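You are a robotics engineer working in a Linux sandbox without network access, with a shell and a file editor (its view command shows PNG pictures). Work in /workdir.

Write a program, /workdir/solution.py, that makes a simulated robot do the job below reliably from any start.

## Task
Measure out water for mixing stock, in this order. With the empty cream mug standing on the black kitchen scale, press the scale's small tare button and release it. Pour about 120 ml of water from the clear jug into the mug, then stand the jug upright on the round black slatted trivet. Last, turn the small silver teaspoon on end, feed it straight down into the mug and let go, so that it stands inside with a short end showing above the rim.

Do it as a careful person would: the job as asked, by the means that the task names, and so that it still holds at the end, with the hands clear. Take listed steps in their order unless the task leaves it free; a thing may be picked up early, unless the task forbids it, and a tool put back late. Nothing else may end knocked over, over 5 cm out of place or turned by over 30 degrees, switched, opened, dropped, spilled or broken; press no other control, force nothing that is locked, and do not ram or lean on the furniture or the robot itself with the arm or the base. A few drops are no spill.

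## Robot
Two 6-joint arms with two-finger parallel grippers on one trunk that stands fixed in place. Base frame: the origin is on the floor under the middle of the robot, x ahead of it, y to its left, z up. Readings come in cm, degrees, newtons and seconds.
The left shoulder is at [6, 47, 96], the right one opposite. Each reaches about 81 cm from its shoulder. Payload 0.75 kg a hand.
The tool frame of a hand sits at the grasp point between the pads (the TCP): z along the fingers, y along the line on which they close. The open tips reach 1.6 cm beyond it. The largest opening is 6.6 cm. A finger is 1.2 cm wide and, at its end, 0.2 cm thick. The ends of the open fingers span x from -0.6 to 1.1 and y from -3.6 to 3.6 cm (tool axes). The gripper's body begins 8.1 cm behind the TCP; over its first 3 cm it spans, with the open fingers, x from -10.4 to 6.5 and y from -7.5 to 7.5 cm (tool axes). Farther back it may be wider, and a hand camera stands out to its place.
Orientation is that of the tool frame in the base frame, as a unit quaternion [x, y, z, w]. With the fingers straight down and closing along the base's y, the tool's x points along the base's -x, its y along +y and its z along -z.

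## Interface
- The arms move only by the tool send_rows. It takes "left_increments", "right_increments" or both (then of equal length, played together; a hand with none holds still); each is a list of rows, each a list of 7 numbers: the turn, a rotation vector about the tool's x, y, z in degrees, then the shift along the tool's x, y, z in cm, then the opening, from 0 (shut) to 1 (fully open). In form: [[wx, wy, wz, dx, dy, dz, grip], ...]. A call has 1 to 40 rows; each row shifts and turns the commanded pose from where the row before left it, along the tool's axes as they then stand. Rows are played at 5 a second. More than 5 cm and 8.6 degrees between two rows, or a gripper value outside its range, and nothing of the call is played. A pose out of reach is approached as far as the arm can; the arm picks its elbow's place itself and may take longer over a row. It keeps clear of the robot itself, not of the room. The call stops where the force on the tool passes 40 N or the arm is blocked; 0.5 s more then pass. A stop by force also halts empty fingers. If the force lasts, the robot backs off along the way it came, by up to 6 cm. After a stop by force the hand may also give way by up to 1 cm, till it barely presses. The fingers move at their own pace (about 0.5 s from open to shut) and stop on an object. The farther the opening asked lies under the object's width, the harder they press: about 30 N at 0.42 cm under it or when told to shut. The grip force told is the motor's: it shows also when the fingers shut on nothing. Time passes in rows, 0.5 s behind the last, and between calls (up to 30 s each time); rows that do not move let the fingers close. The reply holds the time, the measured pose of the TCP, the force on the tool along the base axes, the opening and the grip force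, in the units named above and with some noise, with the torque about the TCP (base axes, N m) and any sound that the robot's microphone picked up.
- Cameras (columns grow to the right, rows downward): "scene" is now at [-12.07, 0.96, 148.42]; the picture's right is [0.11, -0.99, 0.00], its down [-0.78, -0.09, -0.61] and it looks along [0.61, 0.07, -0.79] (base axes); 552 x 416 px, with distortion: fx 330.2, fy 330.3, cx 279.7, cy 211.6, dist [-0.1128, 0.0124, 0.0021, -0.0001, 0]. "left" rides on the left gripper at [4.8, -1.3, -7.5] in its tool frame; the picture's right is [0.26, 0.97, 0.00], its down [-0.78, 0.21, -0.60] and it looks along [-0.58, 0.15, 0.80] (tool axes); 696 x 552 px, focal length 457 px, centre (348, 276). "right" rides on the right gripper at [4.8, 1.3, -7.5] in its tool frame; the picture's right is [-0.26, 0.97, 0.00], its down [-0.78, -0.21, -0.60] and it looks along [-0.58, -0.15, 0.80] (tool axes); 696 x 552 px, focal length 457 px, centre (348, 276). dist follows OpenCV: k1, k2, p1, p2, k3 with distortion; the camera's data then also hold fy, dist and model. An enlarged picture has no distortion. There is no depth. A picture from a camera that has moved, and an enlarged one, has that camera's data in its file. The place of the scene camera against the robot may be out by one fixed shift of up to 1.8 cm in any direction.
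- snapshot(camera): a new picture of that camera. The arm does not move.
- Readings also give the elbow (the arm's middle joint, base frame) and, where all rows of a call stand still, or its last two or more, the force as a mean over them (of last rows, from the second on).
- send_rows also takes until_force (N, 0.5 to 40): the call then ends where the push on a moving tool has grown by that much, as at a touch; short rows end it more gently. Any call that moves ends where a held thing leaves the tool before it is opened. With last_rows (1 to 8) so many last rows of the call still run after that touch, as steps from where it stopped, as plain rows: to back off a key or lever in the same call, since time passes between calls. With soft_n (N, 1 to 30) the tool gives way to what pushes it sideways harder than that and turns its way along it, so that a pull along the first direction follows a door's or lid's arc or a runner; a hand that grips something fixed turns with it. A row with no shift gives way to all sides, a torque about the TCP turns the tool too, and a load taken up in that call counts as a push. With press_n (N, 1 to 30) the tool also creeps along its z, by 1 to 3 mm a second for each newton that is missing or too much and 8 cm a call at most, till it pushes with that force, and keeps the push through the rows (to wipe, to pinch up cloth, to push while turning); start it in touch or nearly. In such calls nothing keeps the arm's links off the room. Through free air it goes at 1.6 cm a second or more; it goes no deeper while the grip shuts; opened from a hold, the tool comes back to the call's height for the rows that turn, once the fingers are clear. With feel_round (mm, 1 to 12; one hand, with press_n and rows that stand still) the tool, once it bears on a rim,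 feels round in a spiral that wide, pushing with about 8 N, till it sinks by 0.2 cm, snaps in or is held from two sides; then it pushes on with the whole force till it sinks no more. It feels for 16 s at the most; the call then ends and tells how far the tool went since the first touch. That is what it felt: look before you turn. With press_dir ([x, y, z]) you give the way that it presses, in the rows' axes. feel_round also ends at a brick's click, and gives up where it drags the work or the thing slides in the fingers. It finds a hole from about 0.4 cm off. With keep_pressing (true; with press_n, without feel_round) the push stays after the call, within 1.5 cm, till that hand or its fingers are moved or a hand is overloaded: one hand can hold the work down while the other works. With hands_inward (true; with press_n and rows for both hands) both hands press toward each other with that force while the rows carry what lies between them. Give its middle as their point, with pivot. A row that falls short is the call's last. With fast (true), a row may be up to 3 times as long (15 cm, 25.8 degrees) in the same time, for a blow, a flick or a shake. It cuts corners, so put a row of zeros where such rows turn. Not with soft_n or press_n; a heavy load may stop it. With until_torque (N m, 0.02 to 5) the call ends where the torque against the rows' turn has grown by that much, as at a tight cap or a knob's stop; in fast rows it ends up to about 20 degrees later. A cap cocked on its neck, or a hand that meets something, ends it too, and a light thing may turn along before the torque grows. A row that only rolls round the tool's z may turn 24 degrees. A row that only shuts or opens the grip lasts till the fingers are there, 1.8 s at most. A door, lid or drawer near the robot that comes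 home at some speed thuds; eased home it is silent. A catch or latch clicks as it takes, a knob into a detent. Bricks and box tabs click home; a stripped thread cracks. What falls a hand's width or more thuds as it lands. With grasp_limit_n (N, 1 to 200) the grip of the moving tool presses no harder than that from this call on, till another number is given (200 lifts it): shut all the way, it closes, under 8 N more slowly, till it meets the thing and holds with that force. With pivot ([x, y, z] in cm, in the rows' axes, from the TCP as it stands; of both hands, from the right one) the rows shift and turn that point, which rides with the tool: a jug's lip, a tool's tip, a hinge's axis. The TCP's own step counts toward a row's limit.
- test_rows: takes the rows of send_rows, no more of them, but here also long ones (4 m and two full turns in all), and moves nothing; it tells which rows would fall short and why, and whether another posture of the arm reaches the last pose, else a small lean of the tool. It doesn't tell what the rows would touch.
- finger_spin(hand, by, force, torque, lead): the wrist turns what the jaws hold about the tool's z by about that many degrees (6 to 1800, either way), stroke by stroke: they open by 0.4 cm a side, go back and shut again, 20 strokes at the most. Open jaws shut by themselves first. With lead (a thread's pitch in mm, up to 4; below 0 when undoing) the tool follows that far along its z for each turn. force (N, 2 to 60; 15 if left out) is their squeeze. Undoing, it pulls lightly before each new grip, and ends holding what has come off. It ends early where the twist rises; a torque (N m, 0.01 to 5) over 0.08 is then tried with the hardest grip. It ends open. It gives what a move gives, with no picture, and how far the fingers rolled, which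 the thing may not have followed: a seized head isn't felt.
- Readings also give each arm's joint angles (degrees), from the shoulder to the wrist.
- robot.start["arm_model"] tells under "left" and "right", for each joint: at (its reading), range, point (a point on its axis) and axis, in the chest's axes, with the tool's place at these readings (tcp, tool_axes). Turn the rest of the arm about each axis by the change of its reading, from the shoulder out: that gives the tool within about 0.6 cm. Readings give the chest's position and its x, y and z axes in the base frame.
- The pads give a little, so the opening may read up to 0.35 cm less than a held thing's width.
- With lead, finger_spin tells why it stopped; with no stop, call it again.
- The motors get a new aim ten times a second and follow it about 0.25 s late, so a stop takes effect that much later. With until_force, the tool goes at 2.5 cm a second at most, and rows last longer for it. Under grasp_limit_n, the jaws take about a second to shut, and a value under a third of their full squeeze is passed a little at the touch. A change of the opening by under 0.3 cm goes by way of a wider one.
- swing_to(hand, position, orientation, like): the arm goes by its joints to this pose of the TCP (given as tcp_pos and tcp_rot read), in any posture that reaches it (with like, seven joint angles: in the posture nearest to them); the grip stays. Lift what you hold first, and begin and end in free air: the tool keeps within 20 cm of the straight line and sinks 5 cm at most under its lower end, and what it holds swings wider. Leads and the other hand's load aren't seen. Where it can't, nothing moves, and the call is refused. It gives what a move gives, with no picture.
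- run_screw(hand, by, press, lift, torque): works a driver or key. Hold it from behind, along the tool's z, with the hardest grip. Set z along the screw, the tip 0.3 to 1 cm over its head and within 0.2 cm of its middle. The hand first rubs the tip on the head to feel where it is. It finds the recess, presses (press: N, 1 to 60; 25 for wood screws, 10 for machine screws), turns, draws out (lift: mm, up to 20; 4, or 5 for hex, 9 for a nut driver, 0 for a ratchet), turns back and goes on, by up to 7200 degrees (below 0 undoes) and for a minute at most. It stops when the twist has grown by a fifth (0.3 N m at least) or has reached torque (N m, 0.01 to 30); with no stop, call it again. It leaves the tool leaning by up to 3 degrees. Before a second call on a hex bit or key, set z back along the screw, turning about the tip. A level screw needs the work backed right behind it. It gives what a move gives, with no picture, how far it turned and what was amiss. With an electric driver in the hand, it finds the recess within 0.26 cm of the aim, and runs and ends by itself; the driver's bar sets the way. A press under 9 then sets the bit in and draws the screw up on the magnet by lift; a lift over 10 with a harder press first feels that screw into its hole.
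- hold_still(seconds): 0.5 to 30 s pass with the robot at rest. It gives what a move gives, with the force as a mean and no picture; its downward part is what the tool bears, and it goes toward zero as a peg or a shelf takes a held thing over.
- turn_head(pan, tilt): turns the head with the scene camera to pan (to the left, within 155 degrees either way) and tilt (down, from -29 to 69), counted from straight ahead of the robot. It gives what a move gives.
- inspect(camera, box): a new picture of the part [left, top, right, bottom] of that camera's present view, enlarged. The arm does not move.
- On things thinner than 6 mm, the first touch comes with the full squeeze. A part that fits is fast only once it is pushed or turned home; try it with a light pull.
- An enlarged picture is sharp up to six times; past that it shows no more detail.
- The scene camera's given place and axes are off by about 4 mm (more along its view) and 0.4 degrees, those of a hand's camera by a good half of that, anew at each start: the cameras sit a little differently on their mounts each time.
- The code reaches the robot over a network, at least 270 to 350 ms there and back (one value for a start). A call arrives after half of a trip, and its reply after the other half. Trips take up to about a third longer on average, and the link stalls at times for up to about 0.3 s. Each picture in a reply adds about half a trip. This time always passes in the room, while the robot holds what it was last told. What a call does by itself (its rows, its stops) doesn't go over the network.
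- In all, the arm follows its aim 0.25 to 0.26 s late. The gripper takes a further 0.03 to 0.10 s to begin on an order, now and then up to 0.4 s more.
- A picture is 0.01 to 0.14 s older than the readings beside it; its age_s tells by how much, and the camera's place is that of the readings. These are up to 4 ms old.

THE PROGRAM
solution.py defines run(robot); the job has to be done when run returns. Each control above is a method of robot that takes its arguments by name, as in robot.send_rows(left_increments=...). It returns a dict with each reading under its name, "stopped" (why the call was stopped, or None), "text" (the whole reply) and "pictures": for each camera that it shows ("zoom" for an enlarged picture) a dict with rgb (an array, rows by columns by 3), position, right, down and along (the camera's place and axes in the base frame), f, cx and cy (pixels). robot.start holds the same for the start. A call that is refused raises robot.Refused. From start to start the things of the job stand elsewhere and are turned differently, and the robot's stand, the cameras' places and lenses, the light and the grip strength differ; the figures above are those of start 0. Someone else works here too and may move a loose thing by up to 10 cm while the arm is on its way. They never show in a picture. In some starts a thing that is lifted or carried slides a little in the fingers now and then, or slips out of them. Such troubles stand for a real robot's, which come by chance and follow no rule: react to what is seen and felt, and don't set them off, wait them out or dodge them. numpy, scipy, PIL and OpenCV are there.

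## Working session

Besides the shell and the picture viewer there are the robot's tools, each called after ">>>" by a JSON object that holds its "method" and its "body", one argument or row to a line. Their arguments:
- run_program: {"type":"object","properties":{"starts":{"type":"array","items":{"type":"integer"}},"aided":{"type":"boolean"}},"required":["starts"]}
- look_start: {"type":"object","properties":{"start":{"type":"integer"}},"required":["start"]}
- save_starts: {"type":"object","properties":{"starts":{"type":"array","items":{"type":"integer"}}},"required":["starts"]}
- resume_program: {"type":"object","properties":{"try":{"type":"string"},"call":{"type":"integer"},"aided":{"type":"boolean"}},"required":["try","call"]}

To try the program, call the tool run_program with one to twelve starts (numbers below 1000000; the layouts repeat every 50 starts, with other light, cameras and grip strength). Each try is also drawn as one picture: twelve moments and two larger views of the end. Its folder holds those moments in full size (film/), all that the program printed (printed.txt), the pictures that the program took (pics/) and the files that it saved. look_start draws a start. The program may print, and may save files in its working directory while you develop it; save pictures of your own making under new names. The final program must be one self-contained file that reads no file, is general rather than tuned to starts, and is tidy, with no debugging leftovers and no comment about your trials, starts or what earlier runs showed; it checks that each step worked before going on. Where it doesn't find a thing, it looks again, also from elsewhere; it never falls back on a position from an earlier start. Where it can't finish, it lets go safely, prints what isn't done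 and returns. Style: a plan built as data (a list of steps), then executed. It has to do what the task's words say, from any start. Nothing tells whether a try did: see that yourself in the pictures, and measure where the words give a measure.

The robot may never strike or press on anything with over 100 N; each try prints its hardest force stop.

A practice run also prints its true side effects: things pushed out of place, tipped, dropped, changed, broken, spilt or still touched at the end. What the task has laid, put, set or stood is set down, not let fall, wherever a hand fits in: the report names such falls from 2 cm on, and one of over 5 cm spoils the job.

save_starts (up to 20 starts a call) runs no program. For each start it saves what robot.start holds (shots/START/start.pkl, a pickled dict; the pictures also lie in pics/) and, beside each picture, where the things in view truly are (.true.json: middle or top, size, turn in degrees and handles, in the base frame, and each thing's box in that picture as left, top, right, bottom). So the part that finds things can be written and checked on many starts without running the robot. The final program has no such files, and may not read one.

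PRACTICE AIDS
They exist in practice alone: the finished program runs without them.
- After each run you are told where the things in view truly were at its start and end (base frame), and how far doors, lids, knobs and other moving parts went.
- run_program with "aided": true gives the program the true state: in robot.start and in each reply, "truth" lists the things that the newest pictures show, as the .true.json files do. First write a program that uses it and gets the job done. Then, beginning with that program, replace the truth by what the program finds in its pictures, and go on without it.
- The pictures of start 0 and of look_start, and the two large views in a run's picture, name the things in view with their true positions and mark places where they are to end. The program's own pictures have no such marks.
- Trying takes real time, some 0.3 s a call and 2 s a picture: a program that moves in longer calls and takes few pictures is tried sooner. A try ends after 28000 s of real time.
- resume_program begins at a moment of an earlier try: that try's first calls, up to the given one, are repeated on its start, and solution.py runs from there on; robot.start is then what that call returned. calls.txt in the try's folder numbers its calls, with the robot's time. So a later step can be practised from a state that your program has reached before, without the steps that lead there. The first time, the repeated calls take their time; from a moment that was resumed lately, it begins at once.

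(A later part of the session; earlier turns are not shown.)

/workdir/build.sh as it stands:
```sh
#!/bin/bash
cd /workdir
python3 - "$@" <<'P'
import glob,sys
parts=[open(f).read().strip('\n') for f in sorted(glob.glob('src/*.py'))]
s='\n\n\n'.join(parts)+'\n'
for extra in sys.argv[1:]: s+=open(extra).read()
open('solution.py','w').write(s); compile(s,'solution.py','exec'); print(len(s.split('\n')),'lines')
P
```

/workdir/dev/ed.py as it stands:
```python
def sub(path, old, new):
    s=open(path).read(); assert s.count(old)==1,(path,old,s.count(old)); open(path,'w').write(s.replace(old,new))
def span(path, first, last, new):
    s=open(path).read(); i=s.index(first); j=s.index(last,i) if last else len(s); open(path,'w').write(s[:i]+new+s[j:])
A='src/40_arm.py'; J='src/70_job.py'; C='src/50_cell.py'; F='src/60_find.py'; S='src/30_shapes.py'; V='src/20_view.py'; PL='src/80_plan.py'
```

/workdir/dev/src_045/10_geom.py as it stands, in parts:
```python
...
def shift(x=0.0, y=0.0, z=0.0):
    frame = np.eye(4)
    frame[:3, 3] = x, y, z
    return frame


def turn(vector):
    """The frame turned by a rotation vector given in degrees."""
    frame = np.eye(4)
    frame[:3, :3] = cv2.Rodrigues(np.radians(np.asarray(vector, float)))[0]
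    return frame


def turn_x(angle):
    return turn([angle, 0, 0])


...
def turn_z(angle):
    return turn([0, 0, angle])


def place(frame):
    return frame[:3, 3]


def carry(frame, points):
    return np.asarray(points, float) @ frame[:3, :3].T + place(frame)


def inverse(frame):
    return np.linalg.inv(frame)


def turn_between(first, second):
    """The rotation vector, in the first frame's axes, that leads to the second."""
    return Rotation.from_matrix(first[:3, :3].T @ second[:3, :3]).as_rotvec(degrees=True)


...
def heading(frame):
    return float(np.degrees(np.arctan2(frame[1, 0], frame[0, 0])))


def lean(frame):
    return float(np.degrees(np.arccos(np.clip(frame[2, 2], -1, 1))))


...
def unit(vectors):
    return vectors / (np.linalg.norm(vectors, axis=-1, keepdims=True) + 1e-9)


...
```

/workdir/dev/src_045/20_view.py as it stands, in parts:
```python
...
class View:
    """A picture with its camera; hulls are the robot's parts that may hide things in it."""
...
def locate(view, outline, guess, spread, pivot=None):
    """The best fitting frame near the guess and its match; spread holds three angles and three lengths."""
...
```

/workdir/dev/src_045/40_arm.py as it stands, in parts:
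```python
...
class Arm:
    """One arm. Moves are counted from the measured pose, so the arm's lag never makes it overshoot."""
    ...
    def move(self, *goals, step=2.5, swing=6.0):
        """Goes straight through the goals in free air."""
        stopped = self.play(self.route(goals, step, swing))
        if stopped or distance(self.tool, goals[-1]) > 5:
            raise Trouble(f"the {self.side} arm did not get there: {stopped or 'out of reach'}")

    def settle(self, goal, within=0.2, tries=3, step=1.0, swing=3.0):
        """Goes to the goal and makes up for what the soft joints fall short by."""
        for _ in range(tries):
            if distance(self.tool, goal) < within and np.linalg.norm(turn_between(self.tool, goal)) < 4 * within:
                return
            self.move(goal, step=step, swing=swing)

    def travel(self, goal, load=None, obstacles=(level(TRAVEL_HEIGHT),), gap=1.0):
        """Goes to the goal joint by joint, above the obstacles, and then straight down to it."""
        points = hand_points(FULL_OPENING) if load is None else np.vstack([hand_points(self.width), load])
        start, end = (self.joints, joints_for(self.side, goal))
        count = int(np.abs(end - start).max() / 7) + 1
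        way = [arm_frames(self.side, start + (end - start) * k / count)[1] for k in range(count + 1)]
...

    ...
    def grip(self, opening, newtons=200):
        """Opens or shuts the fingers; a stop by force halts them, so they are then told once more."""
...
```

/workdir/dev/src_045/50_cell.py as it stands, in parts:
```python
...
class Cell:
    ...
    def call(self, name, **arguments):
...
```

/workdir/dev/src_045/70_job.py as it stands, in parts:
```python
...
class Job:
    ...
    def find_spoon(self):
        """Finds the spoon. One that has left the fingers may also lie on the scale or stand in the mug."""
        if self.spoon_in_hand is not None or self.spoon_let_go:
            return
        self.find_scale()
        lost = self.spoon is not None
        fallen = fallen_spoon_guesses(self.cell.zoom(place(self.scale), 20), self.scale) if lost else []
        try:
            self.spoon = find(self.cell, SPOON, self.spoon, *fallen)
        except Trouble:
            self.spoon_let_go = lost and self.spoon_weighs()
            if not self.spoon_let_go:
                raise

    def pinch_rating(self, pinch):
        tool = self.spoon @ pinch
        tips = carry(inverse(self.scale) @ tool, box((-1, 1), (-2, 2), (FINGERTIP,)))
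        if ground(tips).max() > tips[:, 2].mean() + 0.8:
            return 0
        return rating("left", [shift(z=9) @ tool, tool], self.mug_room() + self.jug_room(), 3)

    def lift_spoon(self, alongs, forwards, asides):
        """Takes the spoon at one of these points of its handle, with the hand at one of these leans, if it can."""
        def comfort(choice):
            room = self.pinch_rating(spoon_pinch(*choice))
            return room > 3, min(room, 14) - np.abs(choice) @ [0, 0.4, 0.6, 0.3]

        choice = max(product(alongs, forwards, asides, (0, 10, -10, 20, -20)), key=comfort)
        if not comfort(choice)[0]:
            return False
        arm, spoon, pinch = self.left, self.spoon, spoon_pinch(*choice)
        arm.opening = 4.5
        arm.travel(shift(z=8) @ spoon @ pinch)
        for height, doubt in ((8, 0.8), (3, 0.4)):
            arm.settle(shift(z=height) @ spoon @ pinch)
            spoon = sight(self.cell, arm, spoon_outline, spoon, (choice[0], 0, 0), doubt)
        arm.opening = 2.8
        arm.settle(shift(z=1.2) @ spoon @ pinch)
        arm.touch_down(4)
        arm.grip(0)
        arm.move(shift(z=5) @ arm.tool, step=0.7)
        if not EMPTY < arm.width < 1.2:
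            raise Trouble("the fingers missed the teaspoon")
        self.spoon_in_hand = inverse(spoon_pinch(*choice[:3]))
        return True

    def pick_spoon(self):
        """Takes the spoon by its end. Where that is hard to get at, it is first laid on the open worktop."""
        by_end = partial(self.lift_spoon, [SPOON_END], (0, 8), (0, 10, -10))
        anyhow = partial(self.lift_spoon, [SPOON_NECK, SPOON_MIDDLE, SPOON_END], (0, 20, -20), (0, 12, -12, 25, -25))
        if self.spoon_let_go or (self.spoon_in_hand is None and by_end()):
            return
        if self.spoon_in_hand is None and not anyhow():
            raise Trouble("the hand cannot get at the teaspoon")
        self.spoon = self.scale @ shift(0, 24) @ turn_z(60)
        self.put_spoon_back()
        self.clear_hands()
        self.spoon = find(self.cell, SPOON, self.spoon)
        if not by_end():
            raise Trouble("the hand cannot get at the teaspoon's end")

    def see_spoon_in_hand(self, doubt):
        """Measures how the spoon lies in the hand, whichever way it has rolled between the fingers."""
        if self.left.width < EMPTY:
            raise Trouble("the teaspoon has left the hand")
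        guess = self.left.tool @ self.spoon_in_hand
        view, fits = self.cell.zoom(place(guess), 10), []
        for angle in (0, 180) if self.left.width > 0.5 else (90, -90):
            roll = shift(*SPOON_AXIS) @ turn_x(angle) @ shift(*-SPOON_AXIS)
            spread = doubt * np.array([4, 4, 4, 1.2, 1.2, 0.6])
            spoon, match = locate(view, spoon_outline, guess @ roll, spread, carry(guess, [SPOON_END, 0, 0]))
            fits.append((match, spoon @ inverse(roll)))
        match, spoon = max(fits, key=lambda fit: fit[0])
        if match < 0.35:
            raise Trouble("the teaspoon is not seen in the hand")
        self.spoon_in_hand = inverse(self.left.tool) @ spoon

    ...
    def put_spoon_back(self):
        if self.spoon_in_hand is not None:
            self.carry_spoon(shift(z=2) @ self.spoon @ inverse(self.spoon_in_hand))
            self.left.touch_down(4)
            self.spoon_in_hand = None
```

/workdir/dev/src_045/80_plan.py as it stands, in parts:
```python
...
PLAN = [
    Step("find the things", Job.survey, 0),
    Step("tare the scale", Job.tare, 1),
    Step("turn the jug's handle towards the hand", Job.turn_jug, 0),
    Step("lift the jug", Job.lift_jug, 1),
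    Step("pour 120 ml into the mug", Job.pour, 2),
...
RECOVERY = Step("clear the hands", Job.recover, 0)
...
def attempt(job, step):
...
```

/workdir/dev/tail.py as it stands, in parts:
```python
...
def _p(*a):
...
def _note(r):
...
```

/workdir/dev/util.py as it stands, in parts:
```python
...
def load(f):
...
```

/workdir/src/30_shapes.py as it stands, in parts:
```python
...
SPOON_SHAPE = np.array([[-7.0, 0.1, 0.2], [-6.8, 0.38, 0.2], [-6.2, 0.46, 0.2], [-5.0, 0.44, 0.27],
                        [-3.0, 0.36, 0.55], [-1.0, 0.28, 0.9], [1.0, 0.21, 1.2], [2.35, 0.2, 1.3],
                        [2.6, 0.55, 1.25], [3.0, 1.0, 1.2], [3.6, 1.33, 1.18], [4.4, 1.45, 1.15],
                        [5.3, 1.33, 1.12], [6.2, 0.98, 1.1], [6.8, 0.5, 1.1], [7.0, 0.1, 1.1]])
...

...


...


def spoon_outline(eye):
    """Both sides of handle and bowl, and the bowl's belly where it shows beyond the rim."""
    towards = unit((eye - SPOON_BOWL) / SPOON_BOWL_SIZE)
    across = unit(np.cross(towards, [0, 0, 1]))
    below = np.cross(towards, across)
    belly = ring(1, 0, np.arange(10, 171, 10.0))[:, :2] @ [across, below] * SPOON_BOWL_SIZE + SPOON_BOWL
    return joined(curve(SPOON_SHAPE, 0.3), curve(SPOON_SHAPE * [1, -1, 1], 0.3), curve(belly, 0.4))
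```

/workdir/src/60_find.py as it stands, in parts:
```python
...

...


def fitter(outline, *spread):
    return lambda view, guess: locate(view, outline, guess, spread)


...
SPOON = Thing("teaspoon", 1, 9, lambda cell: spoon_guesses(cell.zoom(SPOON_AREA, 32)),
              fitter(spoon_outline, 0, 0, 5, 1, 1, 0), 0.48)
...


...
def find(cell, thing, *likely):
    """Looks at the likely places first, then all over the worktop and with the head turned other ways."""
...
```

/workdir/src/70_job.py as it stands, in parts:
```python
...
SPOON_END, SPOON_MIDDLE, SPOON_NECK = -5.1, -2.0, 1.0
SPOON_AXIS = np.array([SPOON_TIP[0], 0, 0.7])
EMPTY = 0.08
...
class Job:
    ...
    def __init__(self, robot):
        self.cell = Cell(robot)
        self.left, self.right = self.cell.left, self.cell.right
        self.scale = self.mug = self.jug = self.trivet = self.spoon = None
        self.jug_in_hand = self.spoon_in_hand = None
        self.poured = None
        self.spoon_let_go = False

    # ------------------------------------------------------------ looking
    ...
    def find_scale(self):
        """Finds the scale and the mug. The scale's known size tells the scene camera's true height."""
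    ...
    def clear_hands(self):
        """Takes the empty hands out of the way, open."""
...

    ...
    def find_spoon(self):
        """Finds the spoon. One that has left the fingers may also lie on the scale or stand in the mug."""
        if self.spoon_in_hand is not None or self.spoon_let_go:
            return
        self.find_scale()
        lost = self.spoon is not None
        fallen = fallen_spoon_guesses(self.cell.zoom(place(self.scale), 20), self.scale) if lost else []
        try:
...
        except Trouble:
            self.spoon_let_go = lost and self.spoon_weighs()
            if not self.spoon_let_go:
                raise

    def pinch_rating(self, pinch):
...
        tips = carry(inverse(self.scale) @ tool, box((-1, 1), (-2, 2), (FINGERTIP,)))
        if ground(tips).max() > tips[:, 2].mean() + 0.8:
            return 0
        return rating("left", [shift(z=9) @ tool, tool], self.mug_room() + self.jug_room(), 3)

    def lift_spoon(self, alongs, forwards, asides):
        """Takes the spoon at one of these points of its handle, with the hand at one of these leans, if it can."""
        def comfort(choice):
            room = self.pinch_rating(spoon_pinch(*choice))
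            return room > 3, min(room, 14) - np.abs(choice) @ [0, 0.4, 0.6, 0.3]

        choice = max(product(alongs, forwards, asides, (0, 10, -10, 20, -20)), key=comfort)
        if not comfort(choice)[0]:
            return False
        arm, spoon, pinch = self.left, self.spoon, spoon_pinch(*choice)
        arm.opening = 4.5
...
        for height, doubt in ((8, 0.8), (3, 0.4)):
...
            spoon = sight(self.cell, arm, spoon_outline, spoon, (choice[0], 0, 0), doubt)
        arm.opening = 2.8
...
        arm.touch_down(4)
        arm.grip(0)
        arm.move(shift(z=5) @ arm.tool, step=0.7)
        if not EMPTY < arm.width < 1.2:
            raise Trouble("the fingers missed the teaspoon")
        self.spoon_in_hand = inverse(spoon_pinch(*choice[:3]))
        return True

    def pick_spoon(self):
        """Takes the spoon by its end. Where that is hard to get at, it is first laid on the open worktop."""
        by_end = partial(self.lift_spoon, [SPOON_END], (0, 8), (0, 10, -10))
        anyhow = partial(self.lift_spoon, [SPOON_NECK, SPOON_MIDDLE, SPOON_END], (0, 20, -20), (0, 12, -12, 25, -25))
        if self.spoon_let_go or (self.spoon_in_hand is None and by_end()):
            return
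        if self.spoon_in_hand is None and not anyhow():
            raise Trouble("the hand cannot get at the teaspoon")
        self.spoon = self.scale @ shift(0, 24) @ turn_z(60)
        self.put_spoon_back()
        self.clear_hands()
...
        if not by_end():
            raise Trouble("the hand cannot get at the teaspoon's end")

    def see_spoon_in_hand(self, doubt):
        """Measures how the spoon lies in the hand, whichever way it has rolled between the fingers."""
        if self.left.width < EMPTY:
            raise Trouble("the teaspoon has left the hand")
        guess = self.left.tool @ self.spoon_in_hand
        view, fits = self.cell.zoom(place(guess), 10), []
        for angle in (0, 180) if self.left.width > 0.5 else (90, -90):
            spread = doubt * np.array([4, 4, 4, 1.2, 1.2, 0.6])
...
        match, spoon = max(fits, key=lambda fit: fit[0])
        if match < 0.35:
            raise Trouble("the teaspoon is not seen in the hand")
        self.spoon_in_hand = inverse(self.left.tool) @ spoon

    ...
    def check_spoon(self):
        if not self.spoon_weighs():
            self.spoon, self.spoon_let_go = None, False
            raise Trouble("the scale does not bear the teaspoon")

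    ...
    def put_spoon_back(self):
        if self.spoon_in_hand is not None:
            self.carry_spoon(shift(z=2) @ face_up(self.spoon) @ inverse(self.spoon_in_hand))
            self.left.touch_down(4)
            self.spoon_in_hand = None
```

View /tmp/m.png

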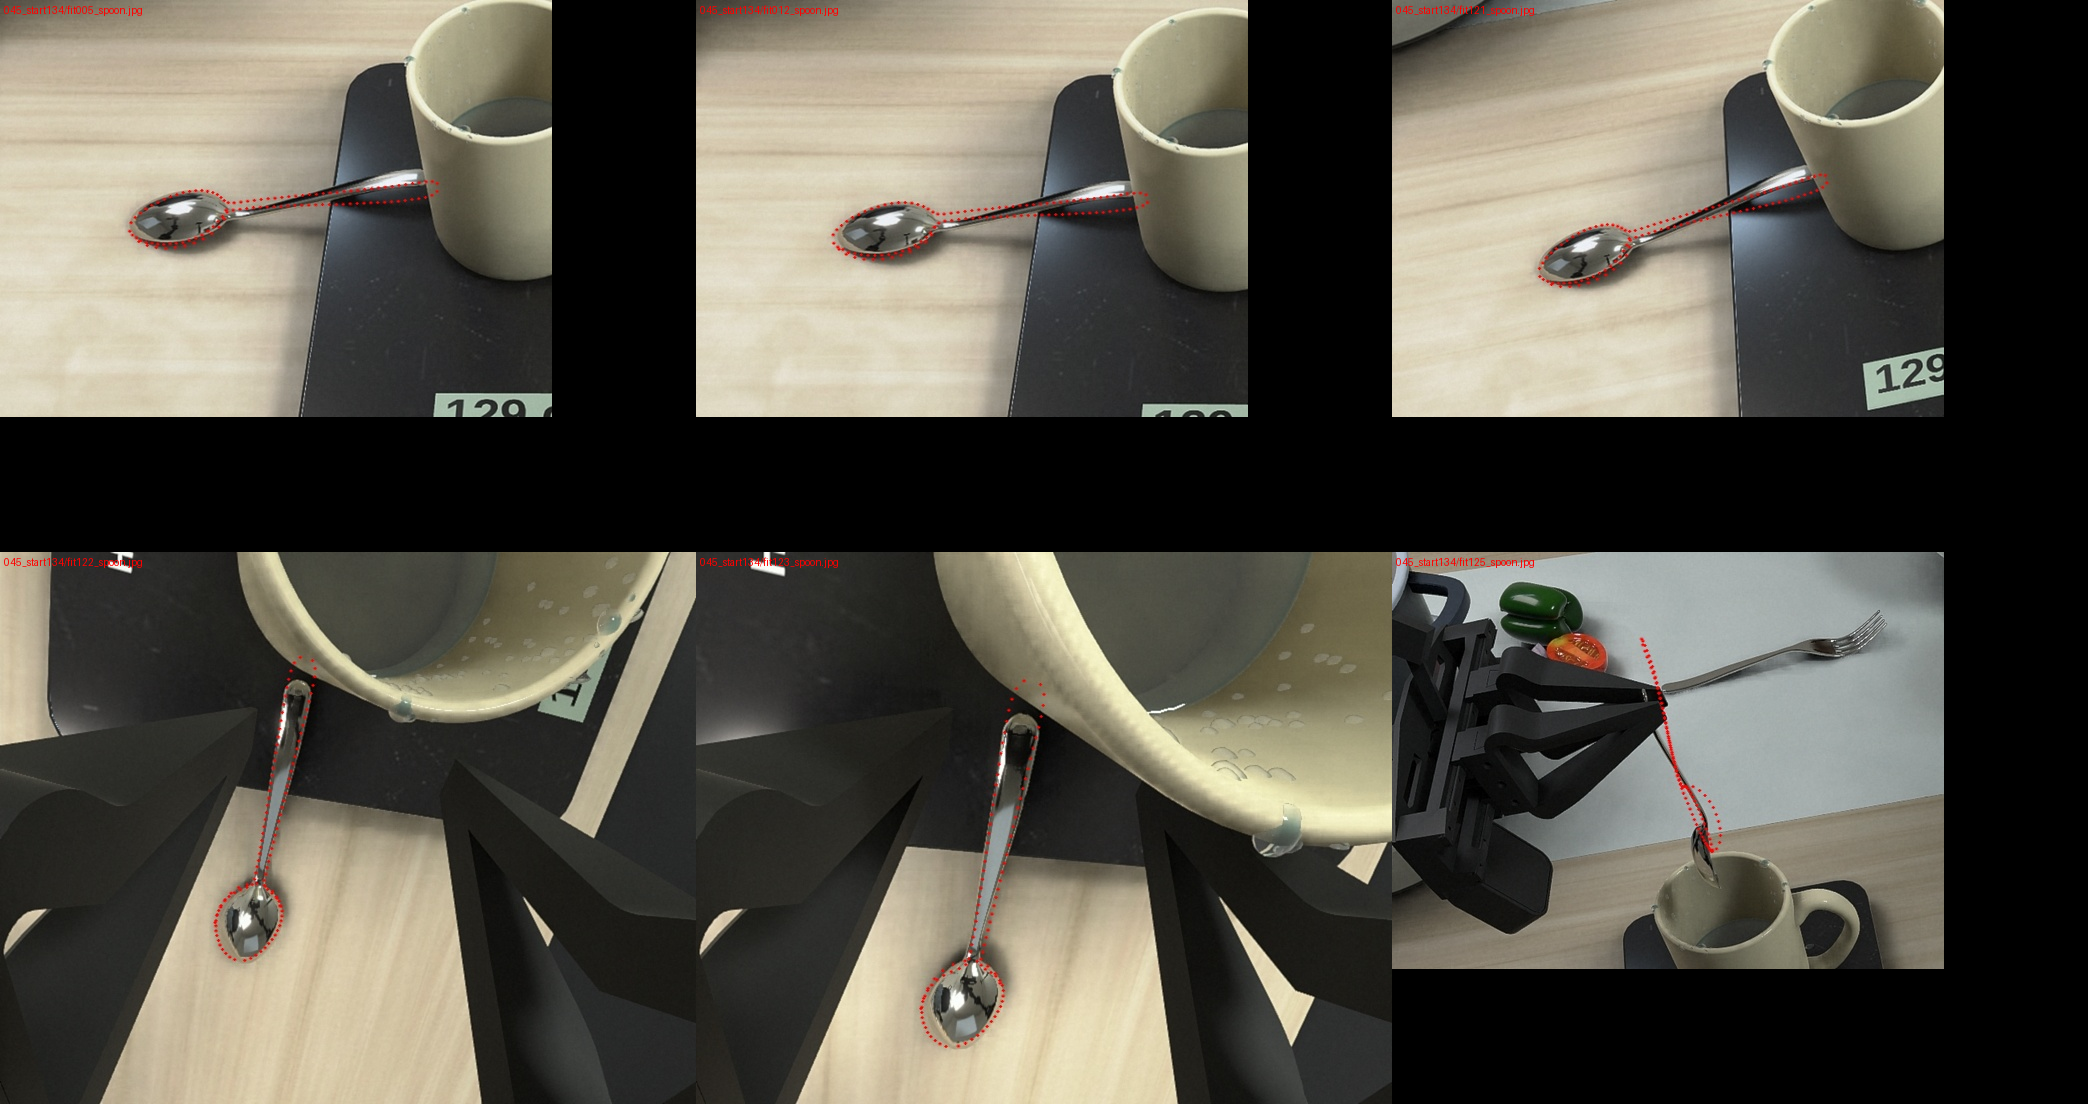

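```bash
cd /workdir; cp -r src dev/src_045; python3 - <<'P'
exec(open('dev/ed.py').read())
sub(S,'''def spoon_outline(eye):''','''def rolled(angle):
    """The spoon's frame after a roll about its length; half a turn leaves it resting on its face."""
    end = SPOON_SHAPE[0] * [1, 0, 1]
    return shift(*end) @ turn(angle * unit(np.array([1, 0, 0.055]))) @ shift(*-end)


def face_up(spoon):
    return spoon if lean(spoon) < 90 else spoon @ rolled(180)


def spoon_outline(eye):''')
sub(F,'''def fitter(outline, *spread):''','''def fit_fallen_spoon(view, guess):
    """Fits the spoon either way up."""
    return max((SPOON.fit(view, guess @ rolled(angle)) for angle in (0, 180)), key=lambda fit: fit[1])


def fitter(outline, *spread):''')
sub(F,'''              fitter(spoon_outline, 0, 0, 5, 1, 1, 0), 0.48)
''','''              fitter(spoon_outline, 0, 0, 5, 1, 1, 0), 0.48)
FALLEN_SPOON = SPOON._replace(fit=fit_fallen_spoon)
''')
sub(J,'''            self.spoon = find(self.cell, SPOON, self.spoon, *fallen)''','''            self.spoon = find(self.cell, FALLEN_SPOON if lost else SPOON, self.spoon, *fallen)''')
sub(J,'''        tool = self.spoon @ pinch
''','''        tool = face_up(self.spoon) @ pinch
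''')
sub(J,'''        arm.travel(shift(z=8) @ spoon @ pinch)
        for height, doubt in ((8, 0.8), (3, 0.4)):
            arm.settle(shift(z=height) @ spoon @ pinch)''','''        arm.travel(shift(z=8) @ face_up(spoon) @ pinch)
        for height, doubt in ((8, 0.8), (3, 0.4)):
            arm.settle(shift(z=height) @ face_up(spoon) @ pinch)''')
sub(J,'''        arm.settle(shift(z=1.2) @ spoon @ pinch)''','''        arm.settle(shift(z=1.2) @ face_up(spoon) @ pinch)''')
sub(J,'''        self.spoon = find(self.cell, SPOON, self.spoon)
''','''        self.spoon = find(self.cell, FALLEN_SPOON, self.spoon)
''')
sub(J,'''            roll = shift(*SPOON_AXIS) @ turn_x(angle) @ shift(*-SPOON_AXIS)
            spread = doubt * np.array([4, 4, 4, 1.2, 1.2, 0.6])
            spoon, match = locate(view, spoon_outline, guess @ roll, spread, carry(guess, [SPOON_END, 0, 0]))
            fits.append((match, spoon @ inverse(roll)))''','''            spread = doubt * np.array([4, 4, 4, 1.2, 1.2, 0.6])
            spoon, match = locate(view, spoon_outline, guess @ rolled(angle), spread, carry(guess, [SPOON_END, 0, 0]))
            fits.append((match, spoon @ rolled(-angle)))''')
sub(J,'''shift(z=2) @ self.spoon @ inverse(self.spoon_in_hand))''','''shift(z=2) @ face_up(self.spoon) @ inverse(self.spoon_in_hand))''')
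P
cat > dev/t18.py <<'P'
"""re-fit logged spoon views either way up"""
import glob,pickle,sys,numpy as np
exec('\n'.join(open(f).read() for f in sorted(glob.glob('src/*.py'))))
np.set_printoptions(precision=2,suppress=True,linewidth=200)
def mk(f):
    v=View.__new__(View); v.__dict__.update(f['view']); v.rgb=cv2.imdecode(f['jpg'],1); v.fields={}; return v
if __name__=='__main__':
    print(carry(rolled(180),SPOON_SHAPE)[:,2])
    fits=pickle.load(open(sys.argv[1]+'/fits.pkl','rb'))
    for k in map(int,sys.argv[2:]):
        f=fits[k]; v=mk(f)
        r=[locate(v,spoon_outline,f['guess']@rolled(a),f['spread'],f['pivot']) for a in (0,180)]
        print(k,[(round(float(m),2),carry(fr,[0,0,.7]),round(heading(fr)),round(lean(fr))) for fr,m in r])
P
python3 dev/t18.py runs/045_start134 5 6 12 19 26 35 67 74 93 96 121 122 123
```

```text
[0.2  0.22 0.29 0.35 0.29 0.16 0.08 0.13 0.21 0.3  0.39 0.51 0.63 0.75 0.82 0.84]
5 [(0.46, array([36.  , 16.07, 86.63]), 93, 11), (0.67, array([36.55, 16.31, 86.4 ]), 95, 175)]
6 [(0.35, array([22.16,  5.36, 85.7 ]), -96, 0), (0.33, array([22.19,  5.54, 85.47]), -96, 174)]
12 [(0.47, array([36.77, 16.21, 85.7 ]), 103, 0), (0.63, array([37.36, 16.27, 85.47]), 105, 174)]
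19 [(0.46, array([36.71, 16.11, 85.7 ]), 102, 0), (0.6, array([37.29, 16.2 , 85.47]), 104, 174)]
26 [(0.34, array([36.67, 16.21, 85.7 ]), 117, 0), (0.3, array([37.71, 16.6 , 85.47]), 113, 174)]
35 [(0.33, array([22.26,  5.87, 85.7 ]), 93, 0), (0.3, array([22.35,  6.17, 85.47]), 95, 174)]
67 [(0.33, array([23.  ,  9.24, 85.7 ]), 89, 0), (0.25, array([21.23,  9.87, 85.47]), 91, 174)]
74 [(0.38, array([17.96, 26.5 , 85.7 ]), -93, 0), (0.3, array([17.34, 26.28, 85.47]), -91, 174)]
93 [(0.41, array([22.67,  5.95, 85.7 ]), 91, 0), (0.3, array([22.24,  6.4 , 85.47]), 93, 174)]
96 [(0.39, array([22.7 ,  2.72, 85.7 ]), -93, 0), (0.3, array([21.55, -0.32, 85.47]), -88, 174)]
121 [(0.48, array([36.06, 16.16, 86.63]), 93, 11), (0.68, array([36.64, 16.37, 86.4 ]), 95, 175)]
122 [(0.53, array([36.48, 15.76, 86.68]), 91, 11), (0.62, array([36.32, 16.48, 86.06]), 92, 174)]
123 [(0.43, array([36.52, 15.85, 86.66]), 91, 11), (0.53, array([36.42, 15.92, 86.46]), 91, 175)]
```

```bash
cd /workdir; cat > dev/exp3.py <<'P'

# drop experiments: the fingers are opened at random points of the carry
SEED,DROPS,POURED,TRIV=1,8,117,(58.4,-27.8)
_Job=Job
_rng=np.random.default_rng(SEED); _D=dict(left=DROPS,at=None)
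class Job2(_Job):
    def __init__(j,robot):
        _Job.__init__(j,robot); _state['cell']=j.cell; _note(robot.start)
        j.clear_hands(); j.find_scale()
        j.trivet=shift(*TRIV,85); j.jug=shift(*TRIV,86.8)@turn_z(-95)
        j.poured=POURED; _D['job']=j
_play=Arm.play
def _pl(self,way,**o):
    j=_D.get('job')
    if self.side=='left' and j is not None and j.spoon_in_hand is not None and not o and _D['left']>0 and len(way)>9 and self.width>EMPTY:
        if _D['at'] is None: _D['at']=int(_rng.integers(2,34))
        if _D['at']>=len(way): _D['at']-=len(way)
        else:
            k=_D['at']; _D['at']=None; _D['left']-=1
            rows,last=[],self.tool
            for i,frame in enumerate(way[:k+3]):
                rows.append([*map(float,turn_between(last,frame)),*map(float,place(inverse(last)@frame)),0.25 if i>=k-1 else 0.0]); last=frame
            self.cell.call('send_rows',left_increments=rows); self.grip(2.0); self.move(shift(z=3)@self.tool); self.grip(0)
            _p('DROPPED at row',k,'of',len(way),place(self.tool)); _D['dropped']=True
            return 'dropped on purpose'
    return _play(self,way,**o)
Arm.play=_pl
def run(robot):
    _note(robot.start); job=Job2(robot); failures=Counter(); index=6
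    try:
        while index<len(PLAN):
            step=PLAN[index]
            if attempt(job,step): index+=1; continue
            if _D.pop('dropped',False): failures.clear()
            failures[step]+=1; attempt(job,RECOVERY)
            if failures[step]==3: print('gave up'); break
            index-=step.back
    except Exception: print(_tb.format_exc()[-700:])
    _pk.dump(_fits,open('fits.pkl','wb'))
P
./build.sh dev/tail.py dev/exp3.py; sed -n 150,186p runs/044_start134/calls.txt | tr '\n' ';'; ls runs/044_start134; grep -n "=== find the tea" runs/043_start*/log.txt | cut -c1-100
```

```text
1451 lines
150 209.9 s send_rows;151 210.3 s inspect;152 211.9 s inspect;153 214.1 s send_rows;154 216.0 s send_rows;155 220.9 s send_rows;156 222.5 s send_rows;157 224.8 s send_rows;158 231.5 s send_rows;159 231.9 s inspect;160 233.0 s inspect;161 233.8 s inspect;162 234.8 s inspect;163 236.8 s turn_head;164 237.1 s snapshot;165 237.7 s inspect;166 238.8 s inspect;167 248.2 s send_rows;168 249.7 s send_rows;169 250.7 s send_rows;170 251.1 s snapshot;171 253.6 s send_rows;172 254.7 s send_rows;173 255.1 s snapshot;174 258.0 s send_rows;175 266.9 s send_rows;176 268.2 s send_rows;177 268.5 s inspect;178 269.5 s inspect;179 270.6 s inspect;180 272.7 s inspect;181 273.6 s inspect;182 282.7 s send_rows;183 284.0 s send_rows;184 284.4 s snapshot;185 286.9 s send_rows;186 287.3 s snapshot;calls.txt
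film
film.png
pics
printed.txt
solution.py
runs/043_start212/log.txt:165:[153 214.6] === find the teaspoon
runs/043_start216/log.txt:166:[154 228.8] === find the teaspoon
runs/043_start220/log.txt:150:[138 180.4] === find the teaspoon
runs/043_start224/log.txt:164:[152 219.6] === find the teaspoon
runs/043_start226/log.txt:168:[157 235.0] === find the teaspoon
runs/043_start227/log.txt:170:[157 207.2] === find the teaspoon
runs/043_start228/log.txt:163:[152 210.7] === find the teaspoon
runs/043_start229/log.txt:156:[143 189.0] === find the teaspoon
runs/043_start233/log.txt:163:[151 222.1] === find the teaspoon
runs/043_start238/log.txt:160:[149 217.2] === find the teaspoon
runs/043_start244/log.txt:197:[181 235.7] === find the teaspoon
runs/043_start41/log.txt:155:[142 179.3] === find the teaspoon
```

>>> {"method": "resume_program", "body": {
  "try": "044_start134",
  "call": 196,
  "aided": true
}}

```text
start 134: the program ran to its end; ended at 414 s after 101 calls; force stops 0; side effects: none; picture: runs/046_start134/film.png
truly, at the start (base frame, cm): kitchen scale tare button middle [25.4, 0.2, 86.9], slid to -0.0 (shut 0.0, open 0.2); water jug middle [37.1, -15.1, 92.2], turned 101.0 degrees; mug middle [35.8, 3.9, 91.5], turned -90.0 degrees; trivet middle [58.4, -27.8, 85.9], turned -166.0 degrees; teaspoon middle [28.1, 23.0, 85.7], turned -170.0 degrees; heat knob middle [48.0, 35.8, 88.2], turned to -0.0 degrees (shut 0.0, open -250.0); kitchen scale middle [34.0, 5.7, 85.9], turned -90.0 degrees; cooking pot middle [65.0, 35.0, 97.3], turned -105.0 degrees; shrimp middle [65.0, 34.4, 93.6], turned -89.0 degrees; tomato piece middle [64.4, 32.5, 93.2], turned -165.0 degrees; onion piece middle [66.5, 38.1, 93.1], turned -111.0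 degrees; tomato piece middle [66.9, 38.9, 93.2], turned -129.0 degrees
truly, at the end (base frame, cm): kitchen scale tare button middle [25.4, 0.2, 86.9], slid to -0.0 (shut 0.0, open 0.2); water jug middle [58.1, -27.9, 94.0], turned -98.0 degrees; mug middle [35.8, 3.9, 91.5], turned -90.0 degrees; trivet middle [58.4, -27.8, 85.9], turned -166.0 degrees; teaspoon middle [36.8, 16.5, 86.5], turned 91.0 degrees; mug top [35.8, 5.7, 87.5], turned -90.0 degrees; heat knob middle [48.0, 35.8, 88.2], turned to -0.0 degrees (shut 0.0, open -250.0); cooking pot middle [65.0, 35.0, 97.3], turned -105.0 degrees; sponge middle [59.0, -65.0, 92.6]
truly, parts that move: kitchen scale tare button slides from 0 (shut) to 2 (open) mm: -0 at the start, -0 to -0 on the way, -0 at the end; heat knob turns from 0 (shut) to -250 (open) degrees: -0 at the start, -0 to -0 on the way, -0 at the end
Could not find the teaspoon: the teaspoon was not found.
Could not find the teaspoon: the teaspoon was not found.
Could not find the teaspoon: the teaspoon was not found.
gave up
```

```bash
cd /workdir; python3 - <<'P'
exec(open('dev/ed.py').read())
sub(J,'''            self.spoon, self.spoon_let_go = None, False
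''','''            self.spoon_let_go = False
''')
sub('dev/exp3.py',"j.poured=POURED;","j.poured=POURED; j.spoon=shift(30,35,85);")
P
./build.sh dev/tail.py dev/exp3.py
cat > dev/drops.sh <<'P'
#!/bin/bash
grep -E "DROPPED|TROUBLE|===|SOUND|stopped|spoon m=0.[4-9]|weigh" $1/log.txt | sed -E 's/ moved \[[^]]*\] \[[^]]*\]//; s/ at \[[^]]*\]//; s/ q \[[^]]*\]//; s/teaspoon:/T/' | grep -v "=== turn\|=== stand" | cut -c1-170
P
chmod +x dev/drops.sh
```

```text
1451 lines
```

>>> {"method": "resume_program", "body": {
  "try": "044_start134",
  "call": 196,
  "aided": true
}}

```text
start 134: the program ran to its end; ended at 658 s after 208 calls; force stops 0; side effects: none; picture: runs/047_start134/film.png
truly, at the start (base frame, cm): kitchen scale tare button middle [25.4, 0.2, 86.9], slid to -0.0 (shut 0.0, open 0.2); water jug middle [37.1, -15.1, 92.2], turned 101.0 degrees; mug middle [35.8, 3.9, 91.5], turned -90.0 degrees; trivet middle [58.4, -27.8, 85.9], turned -166.0 degrees; teaspoon middle [28.1, 23.0, 85.7], turned -170.0 degrees; heat knob middle [48.0, 35.8, 88.2], turned to -0.0 degrees (shut 0.0, open -250.0); kitchen scale middle [34.0, 5.7, 85.9], turned -90.0 degrees; cooking pot middle [65.0, 35.0, 97.3], turned -105.0 degrees; shrimp middle [65.0, 34.4, 93.6], turned -89.0 degrees; tomato piece middle [64.4, 32.5, 93.2], turned -165.0 degrees; onion piece middle [66.5, 38.1, 93.1], turned -111.0 degrees; tomato piece middle [66.9, 38.9, 93.2], turned -129.0 degrees
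truly, at the end (base frame, cm): kitchen scale tare button middle [25.4, 0.2, 86.9], slid to -0.0 (shut 0.0, open 0.2); water jug middle [58.1, -27.9, 94.0], turned -98.0 degrees; mug middle [35.8, 3.9, 91.5], turned -90.0 degrees; trivet middle [58.4, -27.8, 85.9], turned -166.0 degrees; teaspoon middle [34.2, 12.3, 91.1], turned 90.0 degrees; heat knob middle [48.0, 35.8, 88.2], turned to -0.0 degrees (shut 0.0, open -250.0); cooking pot middle [65.0, 35.0, 97.3], turned -105.0 degrees; sponge middle [59.0, -65.0, 92.6]
truly, parts that move: kitchen scale tare button slides from 0 (shut) to 2 (open) mm: -0 at the start, -0 to -0 on the way, -0 at the end; heat knob turns from 0 (shut) to -250 (open) degrees: -0 at the start, -0 to -0 on the way, -0 at the end; packet drawer slides from 0 (shut) to 330 (open) mm: 0 at the start, 0 to 0 on the way, 0 at the end
Could not turn the teaspoon on end: the left arm did not get there: dropped on purpose.
Could not turn the teaspoon on end: the left arm did not get there: dropped on purpose.
Could not stand the teaspoon in the mug: the left arm did not get there: dropped on purpose.
Could not stand the teaspoon in the mug: the left arm did not get there: dropped on purpose.
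Could not find the teaspoon: the teaspoon was not found.
Could not find the teaspoon: the teaspoon was not found.
Could not find the teaspoon: the teaspoon was not found.
gave up
```

```bash
cd /workdir; dev/drops.sh runs/047_start134
```

```text
[  5 325.6] === find the teaspoon
[ 10 325.6] fit#6 spoon m=0.45 yaw 93 lean 11 ctr [36.  16.1 86.6] | T[36.8, 16.5, 86.5] yaw 91.0 tilt 171 z [84.7, 88.3]
[ 10 325.6] fit#7 spoon m=0.67 yaw 95 lean 175 ctr [36.6 16.3 86.4] | T[36.8, 16.5, 86.5] yaw 91.0 tilt 171 z [84.7, 88.3]
[ 10 325.6] === pick up the teaspoon
[ 13 343.1] fit#8 spoon m=0.67 yaw 92 lean 173 ctr [36.3 16.5 86.1] | T[36.8, 16.5, 86.5] yaw 91.0 tilt 171 z [84.7, 88.3]
[ 15 346.0] fit#9 spoon m=0.59 yaw 92 lean 173 ctr [36.4 16.6 86.1] | T[36.8, 16.5, 86.5] yaw 91.0 tilt 171 z [84.7, 88.3]
[ 23 367.1] DROPPED at row 17 of 22 [ 33.2  27.1 104.8]
[ 23 367.1] TROUBLE the left arm did not get there: dropped on purpose
[ 26 378.5] === find the teaspoon
[ 30 378.5] fit#12 spoon m=0.71 yaw 96 lean 175 ctr [31.2 17.6 86.4] | T[31.6, 17.8, 86.2] yaw 95.0 tilt 173 z [84.7, 87.7]
[ 30 378.5] === pick up the teaspoon
[ 33 392.1] fit#14 spoon m=0.76 yaw 97 lean 174 ctr [31.1 17.7 86. ] | T[31.6, 17.8, 86.2] yaw 95.0 tilt 173 z [84.7, 87.7]
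[ 35 395.1] fit#15 spoon m=0.68 yaw 97 lean 174 ctr [31.2 17.9 86. ] | T[31.6, 17.8, 86.2] yaw 95.0 tilt 173 z [84.7, 87.7]
[ 43 417.0] DROPPED at row 18 of 24 [ 32.1  26.2 104.3]
[ 43 417.0] TROUBLE the left arm did not get there: dropped on purpose
[ 46 428.1] === find the teaspoon
[ 50 428.1] fit#18 spoon m=0.72 yaw 100 lean 175 ctr [29.7 18.  86.4] | T[30.2, 18.2, 86.1] yaw 99.0 tilt 174 z [84.7, 87.6]
[ 50 428.1] fit#19 spoon m=0.43 yaw 98 lean 11 ctr [29.3 17.8 86.6] | T[30.2, 18.2, 86.1] yaw 99.0 tilt 174 z [84.7, 87.6]
[ 50 428.1] === pick up the teaspoon
[ 53 441.4] fit#20 spoon m=0.72 yaw 100 lean 174 ctr [29.7 18.1 85.9] | T[30.2, 18.2, 86.1] yaw 99.0 tilt 174 z [84.7, 87.6]
[ 55 444.4] fit#21 spoon m=0.69 yaw 101 lean 174 ctr [29.8 18.2 85.9] | T[30.2, 18.2, 86.1] yaw 99.0 tilt 174 z [84.7, 87.6]
[ 64 468.5] DROPPED at row 2 of 14 [ 34.1  21.6 111.8]
[ 64 468.5] TROUBLE the left arm did not get there: dropped on purpose
[ 67 479.4] === find the teaspoon
[ 71 479.4] fit#24 spoon m=0.74 yaw 91 lean 175 ctr [32.8 18.4 86.4] | T[33.4, 18.7, 86.0] yaw 90.0 tilt 174 z [84.7, 87.4]
[ 71 479.4] fit#25 spoon m=0.43 yaw 89 lean 11 ctr [32.3 18.2 86.6] | T[33.4, 18.7, 86.0] yaw 90.0 tilt 174 z [84.7, 87.4]
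[ 71 479.4] === pick up the teaspoon
[ 74 492.3] fit#26 spoon m=0.71 yaw 91 lean 174 ctr [33.  18.6 85.8] | T[33.4, 18.7, 86.0] yaw 90.0 tilt 174 z [84.7, 87.4]
[ 76 495.2] fit#27 spoon m=0.69 yaw 92 lean 174 ctr [33.1 18.8 85.9] | T[33.4, 18.7, 86.0] yaw 90.0 tilt 174 z [84.7, 87.4]
[ 85 520.0] DROPPED at row 9 of 14 [ 35.4  10.4 114.3]
[ 85 520.0] TROUBLE the left arm did not get there: dropped on purpose
[ 88 530.4] === find the teaspoon
[128 564.0] weigh 121
[128 564.0] TROUBLE the teaspoon was not found
[128 564.0] === find the teaspoon
[168 605.0] weigh 121
[168 605.0] TROUBLE the teaspoon was not found
[168 605.0] === find the teaspoon
[208 648.5] weigh 121
[208 648.5] TROUBLE the teaspoon was not found
```

View /workdir/runs/047_start134/film.png

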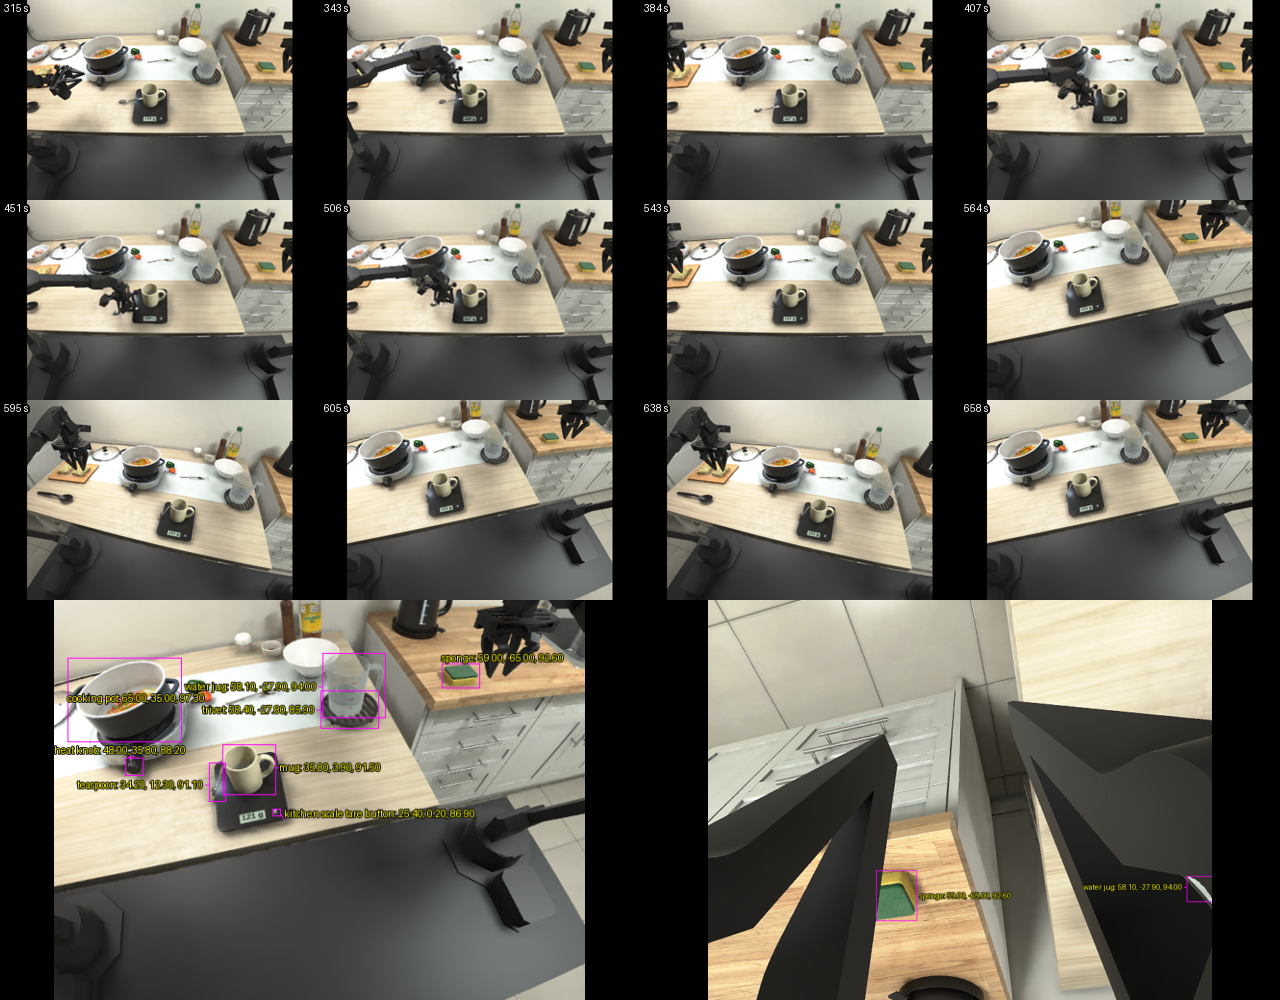

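```bash
cd /workdir; grep -H "left the tool\|has left the hand" runs/0*/printed.txt | cut -c1-200; for d in $(grep -l "left the tool" runs/0*/log.txt); do echo "## $d"; grep -B2 -A14 "left the tool" $d | grep -E "left the tool|===|teaspoon:" | head -6 | sed -E 's/ moved \[[^]]*\] \[[^]]*\]//; s/ q \[[^]]*\]//' | cut -c1-200; done; ls -d runs/0[2-4]*_start* | wc -l
```

```text
runs/012_start3/printed.txt:stand the teaspoon in the mug: the left arm was stopped: stopped in row 2 (left hand): the held thing left the tool; the commanded pose is now the measured one
runs/013_start19/printed.txt:Could not pick up the teaspoon: the left arm was stopped: stopped in row 6 (left hand): the held thing left the tool; the commanded pose is now the measured one.
runs/014_start19/printed.txt:Could not pick up the teaspoon: the left arm was stopped: stopped in row 5 (left hand): the held thing left the tool; the commanded pose is now the measured one.
runs/024_start32/printed.txt:Could not stand the teaspoon in the mug: the left arm did not get there: stopped in row 18 (left hand): the held thing left the tool; the commanded pose is now the measure
runs/024_start39/printed.txt:Could not stand the teaspoon in the mug: the left arm did not get there: stopped in row 7 (left hand): the held thing left the tool; the commanded pose is now the measured
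runs/032_start56/printed.txt:Could not turn the teaspoon on end: the left arm did not get there: stopped in row 7 (left hand): the held thing left the tool; the commanded pose is now the measured one.
runs/037_start165/printed.txt:Could not pick up the teaspoon: the left arm did not get there: stopped in row 8 (left hand): the held thing left the tool; the commanded pose is now the measured one.
runs/044_start134/printed.txt:Could not stand the teaspoon in the mug: the left arm did not get there: stopped in row 5 (left hand): the held thing left the tool; the commanded pose is now the measure
## runs/012_start3/log.txt
[161 220.8] === stand the teaspoon in the mug
[163 222.6]   left rows 40 pos [30.79, 27.63, 90.87] F [2.2, -1.9, 6.4] w 0.0 stopped in row 2 (left hand): the held thing left the tool; the commanded pose is now the measured one 
[163 222.6] TROUBLE the left arm was stopped: stopped in row 2 (left hand): the held thing left the tool; the commanded pose is now the measured one
[166 230.5] === pick up the teaspoon
[169 230.5] fit#42 spoon m=0.67 at [32.8 24.4 85. ] yaw -58 lean 0 ctr [32.8 24.4 85.7] | teaspoon:[32.7, 24.9, 85.7] yaw -58.0 tilt 0 z [85.0, 86.4]
[173 240.2] fit#43 spoon m=0.59 at [33.3 24.9 84.8] yaw -62 lean 0 ctr [33.3 24.9 85.5] | teaspoon:[32.7, 24.9, 85.7] yaw -58.0 tilt 0 z [85.0, 86.4]
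## runs/013_start19/log.txt
[161 243.4]   left rows 8 pos [36.86, 26.7, 87.84] F [5.5, -3.1, 4.5] w 0.0 stopped in row 6 (left hand): the held thing left the tool; the commanded pose is now the measured one 
[161 243.4] TROUBLE the left arm was stopped: stopped in row 6 (left hand): the held thing left the tool; the commanded pose is now the measured one
[164 254.0] === pick up the teaspoon
[167 254.0] fit#43 spoon m=0.54 at [34.9 30.9 85. ] yaw 122 lean 0 ctr [34.9 30.9 85.7] | teaspoon:[35.1, 31.0, 85.7] yaw 124.0 tilt 18 z [84.6, 86.9]
[170 264.3] fit#44 spoon m=0.59 at [33.7 30.2 84.5] yaw 124 lean 1 ctr [33.7 30.2 85.2] | teaspoon:[35.1, 31.0, 85.7] yaw 124.0 tilt 18 z [84.6, 86.9]
[172 267.3] fit#45 spoon m=0.49 at [34.1 30.8 84.5] yaw 125 lean 0 ctr [34.1 30.8 85.2] | teaspoon:[35.1, 31.0, 85.7] yaw 124.0 tilt 18 z [84.6, 86.9]
## runs/014_start19/log.txt
[165 249.7]   left rows 8 pos [37.14, 26.51, 87.43] F [4.4, -1.5, 2.2] w 0.0 stopped in row 5 (left hand): the held thing left the tool; the commanded pose is now the measured one 
[165 249.7] TROUBLE the left arm was stopped: stopped in row 5 (left hand): the held thing left the tool; the commanded pose is now the measured one
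[168 260.2] === pick up the teaspoon
[171 260.2] fit#42 spoon m=0.53 at [35.3 30.9 85. ] yaw 116 lean 0 ctr [35.3 30.9 85.7] | teaspoon:[35.6, 31.1, 85.7] yaw 114.0 tilt 13 z [84.7, 86.8]
[174 270.7] fit#43 spoon m=0.63 at [34.  30.2 84.5] yaw 118 lean 1 ctr [34.  30.2 85.2] | teaspoon:[35.6, 31.1, 85.7] yaw 114.0 tilt 13 z [84.7, 86.8]
[177 274.9] fit#44 spoon m=0.07 at [33.5 29.9 84.6] yaw 118 lean 1 ctr [33.5 29.9 85.3] | teaspoon:[39.4, 22.5, 85.7] yaw 113.0 tilt 13 z [84.7, 86.8]
## runs/024_start32/log.txt
[155 224.6] === stand the teaspoon in the mug
[156 228.9]   left rows 25 pos [29.57, 13.36, 115.6] F [-7.4, 3.6, -8.6] w 0.0 stopped in row 18 (left hand): the held thing left the tool; the commanded pose is now the measured one 
[156 228.9] TROUBLE the left arm did not get there: stopped in row 18 (left hand): the held thing left the tool; the commanded pose is now the measured one
[158 236.2] === pick up the teaspoon
[161 236.2] fit#45 spoon m=0.12 at [31.8 34.7 85. ] yaw 99 lean 0 ctr [31.8 34.7 85.7] | teaspoon:[26.8, 11.3, 87.4] yaw 11.0 tilt 13 z [86.3, 88.5]
[165 239.9] fit#46 spoon m=0.19 at [49.2  7.2 85. ] yaw -118 lean 0 ctr [49.2  7.2 85.7] | teaspoon:[26.8, 11.3, 87.4] yaw 11.0 tilt 13 z [86.3, 88.5]
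## runs/024_start39/log.txt
[186 269.6] === stand the teaspoon in the mug
[187 271.8]   left rows 40 pos [42.09, 48.4, 104.32] F [3.9, 0.3, 5.7] w 0.0 stopped in row 7 (left hand): the held thing left the tool; the commanded pose is now the measured one 
[187 271.8] TROUBLE the left arm did not get there: stopped in row 7 (left hand): the held thing left the tool; the commanded pose is now the measured one
[190 281.0] === pick up the teaspoon
[193 281.0] fit#53 spoon m=0.63 at [36.9 46.8 85. ] yaw -136 lean 0 ctr [36.9 46.8 85.7] | teaspoon:[37.9, 46.8, 85.8] yaw -137.0 tilt 176 z [84.7, 86.9]
[196 290.8] fit#54 spoon m=0.60 at [38.2 47.3 84.5] yaw -137 lean 1 ctr [38.2 47.3 85.2] | teaspoon:[37.9, 46.8, 85.8] yaw -137.0 tilt 176 z [84.7, 86.9]
## runs/032_start56/log.txt
[167 254.5] === turn the teaspoon on end
[168 256.7]   left rows 26 pos [30.34, 28.14, 93.55] F [5.5, -3.0, 4.9] w 0.0 stopped in row 7 (left hand): the held thing left the tool; the commanded pose is now the measured one 
[168 256.7] TROUBLE the left arm did not get there: stopped in row 7 (left hand): the held thing left the tool; the commanded pose is now the measured one
[171 264.5] === find the teaspoon
[175 264.5] fit#57 spoon m=0.61 at [35.1 28.6 85. ] yaw 5 lean 0 ctr [35.1 28.6 85.7] | teaspoon:[35.9, 28.1, 85.7] yaw 5.0 tilt 0 z [85.0, 86.4]
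[175 264.5] === pick up the teaspoon
## runs/037_start165/log.txt
[177 258.1]   left rows 8 pos [30.81, 46.46, 89.71] F [0.6, 0.1, 6.4] w 0.0 stopped in row 8 (left hand): the held thing left the tool; the commanded pose is now the measured one 
[177 258.1] TROUBLE the left arm did not get there: stopped in row 8 (left hand): the held thing left the tool; the commanded pose is now the measured one
[180 266.3] === find the teaspoon
[184 266.3] fit#60 spoon m=0.74 at [35.5 43.3 85. ] yaw -48 lean 0 ctr [35.5 43.3 85.7] | teaspoon:[35.4, 43.0, 85.7] yaw -47.0 tilt 5 z [84.9, 86.5]
[184 266.3] === pick up the teaspoon
[187 275.8] fit#61 spoon m=0.66 at [35.5 43.6 84.6] yaw -49 lean 1 ctr [35.5 43.5 85.3] | teaspoon:[35.4, 43.0, 85.7] yaw -47.0 tilt 5 z [84.9, 86.5]
103
```

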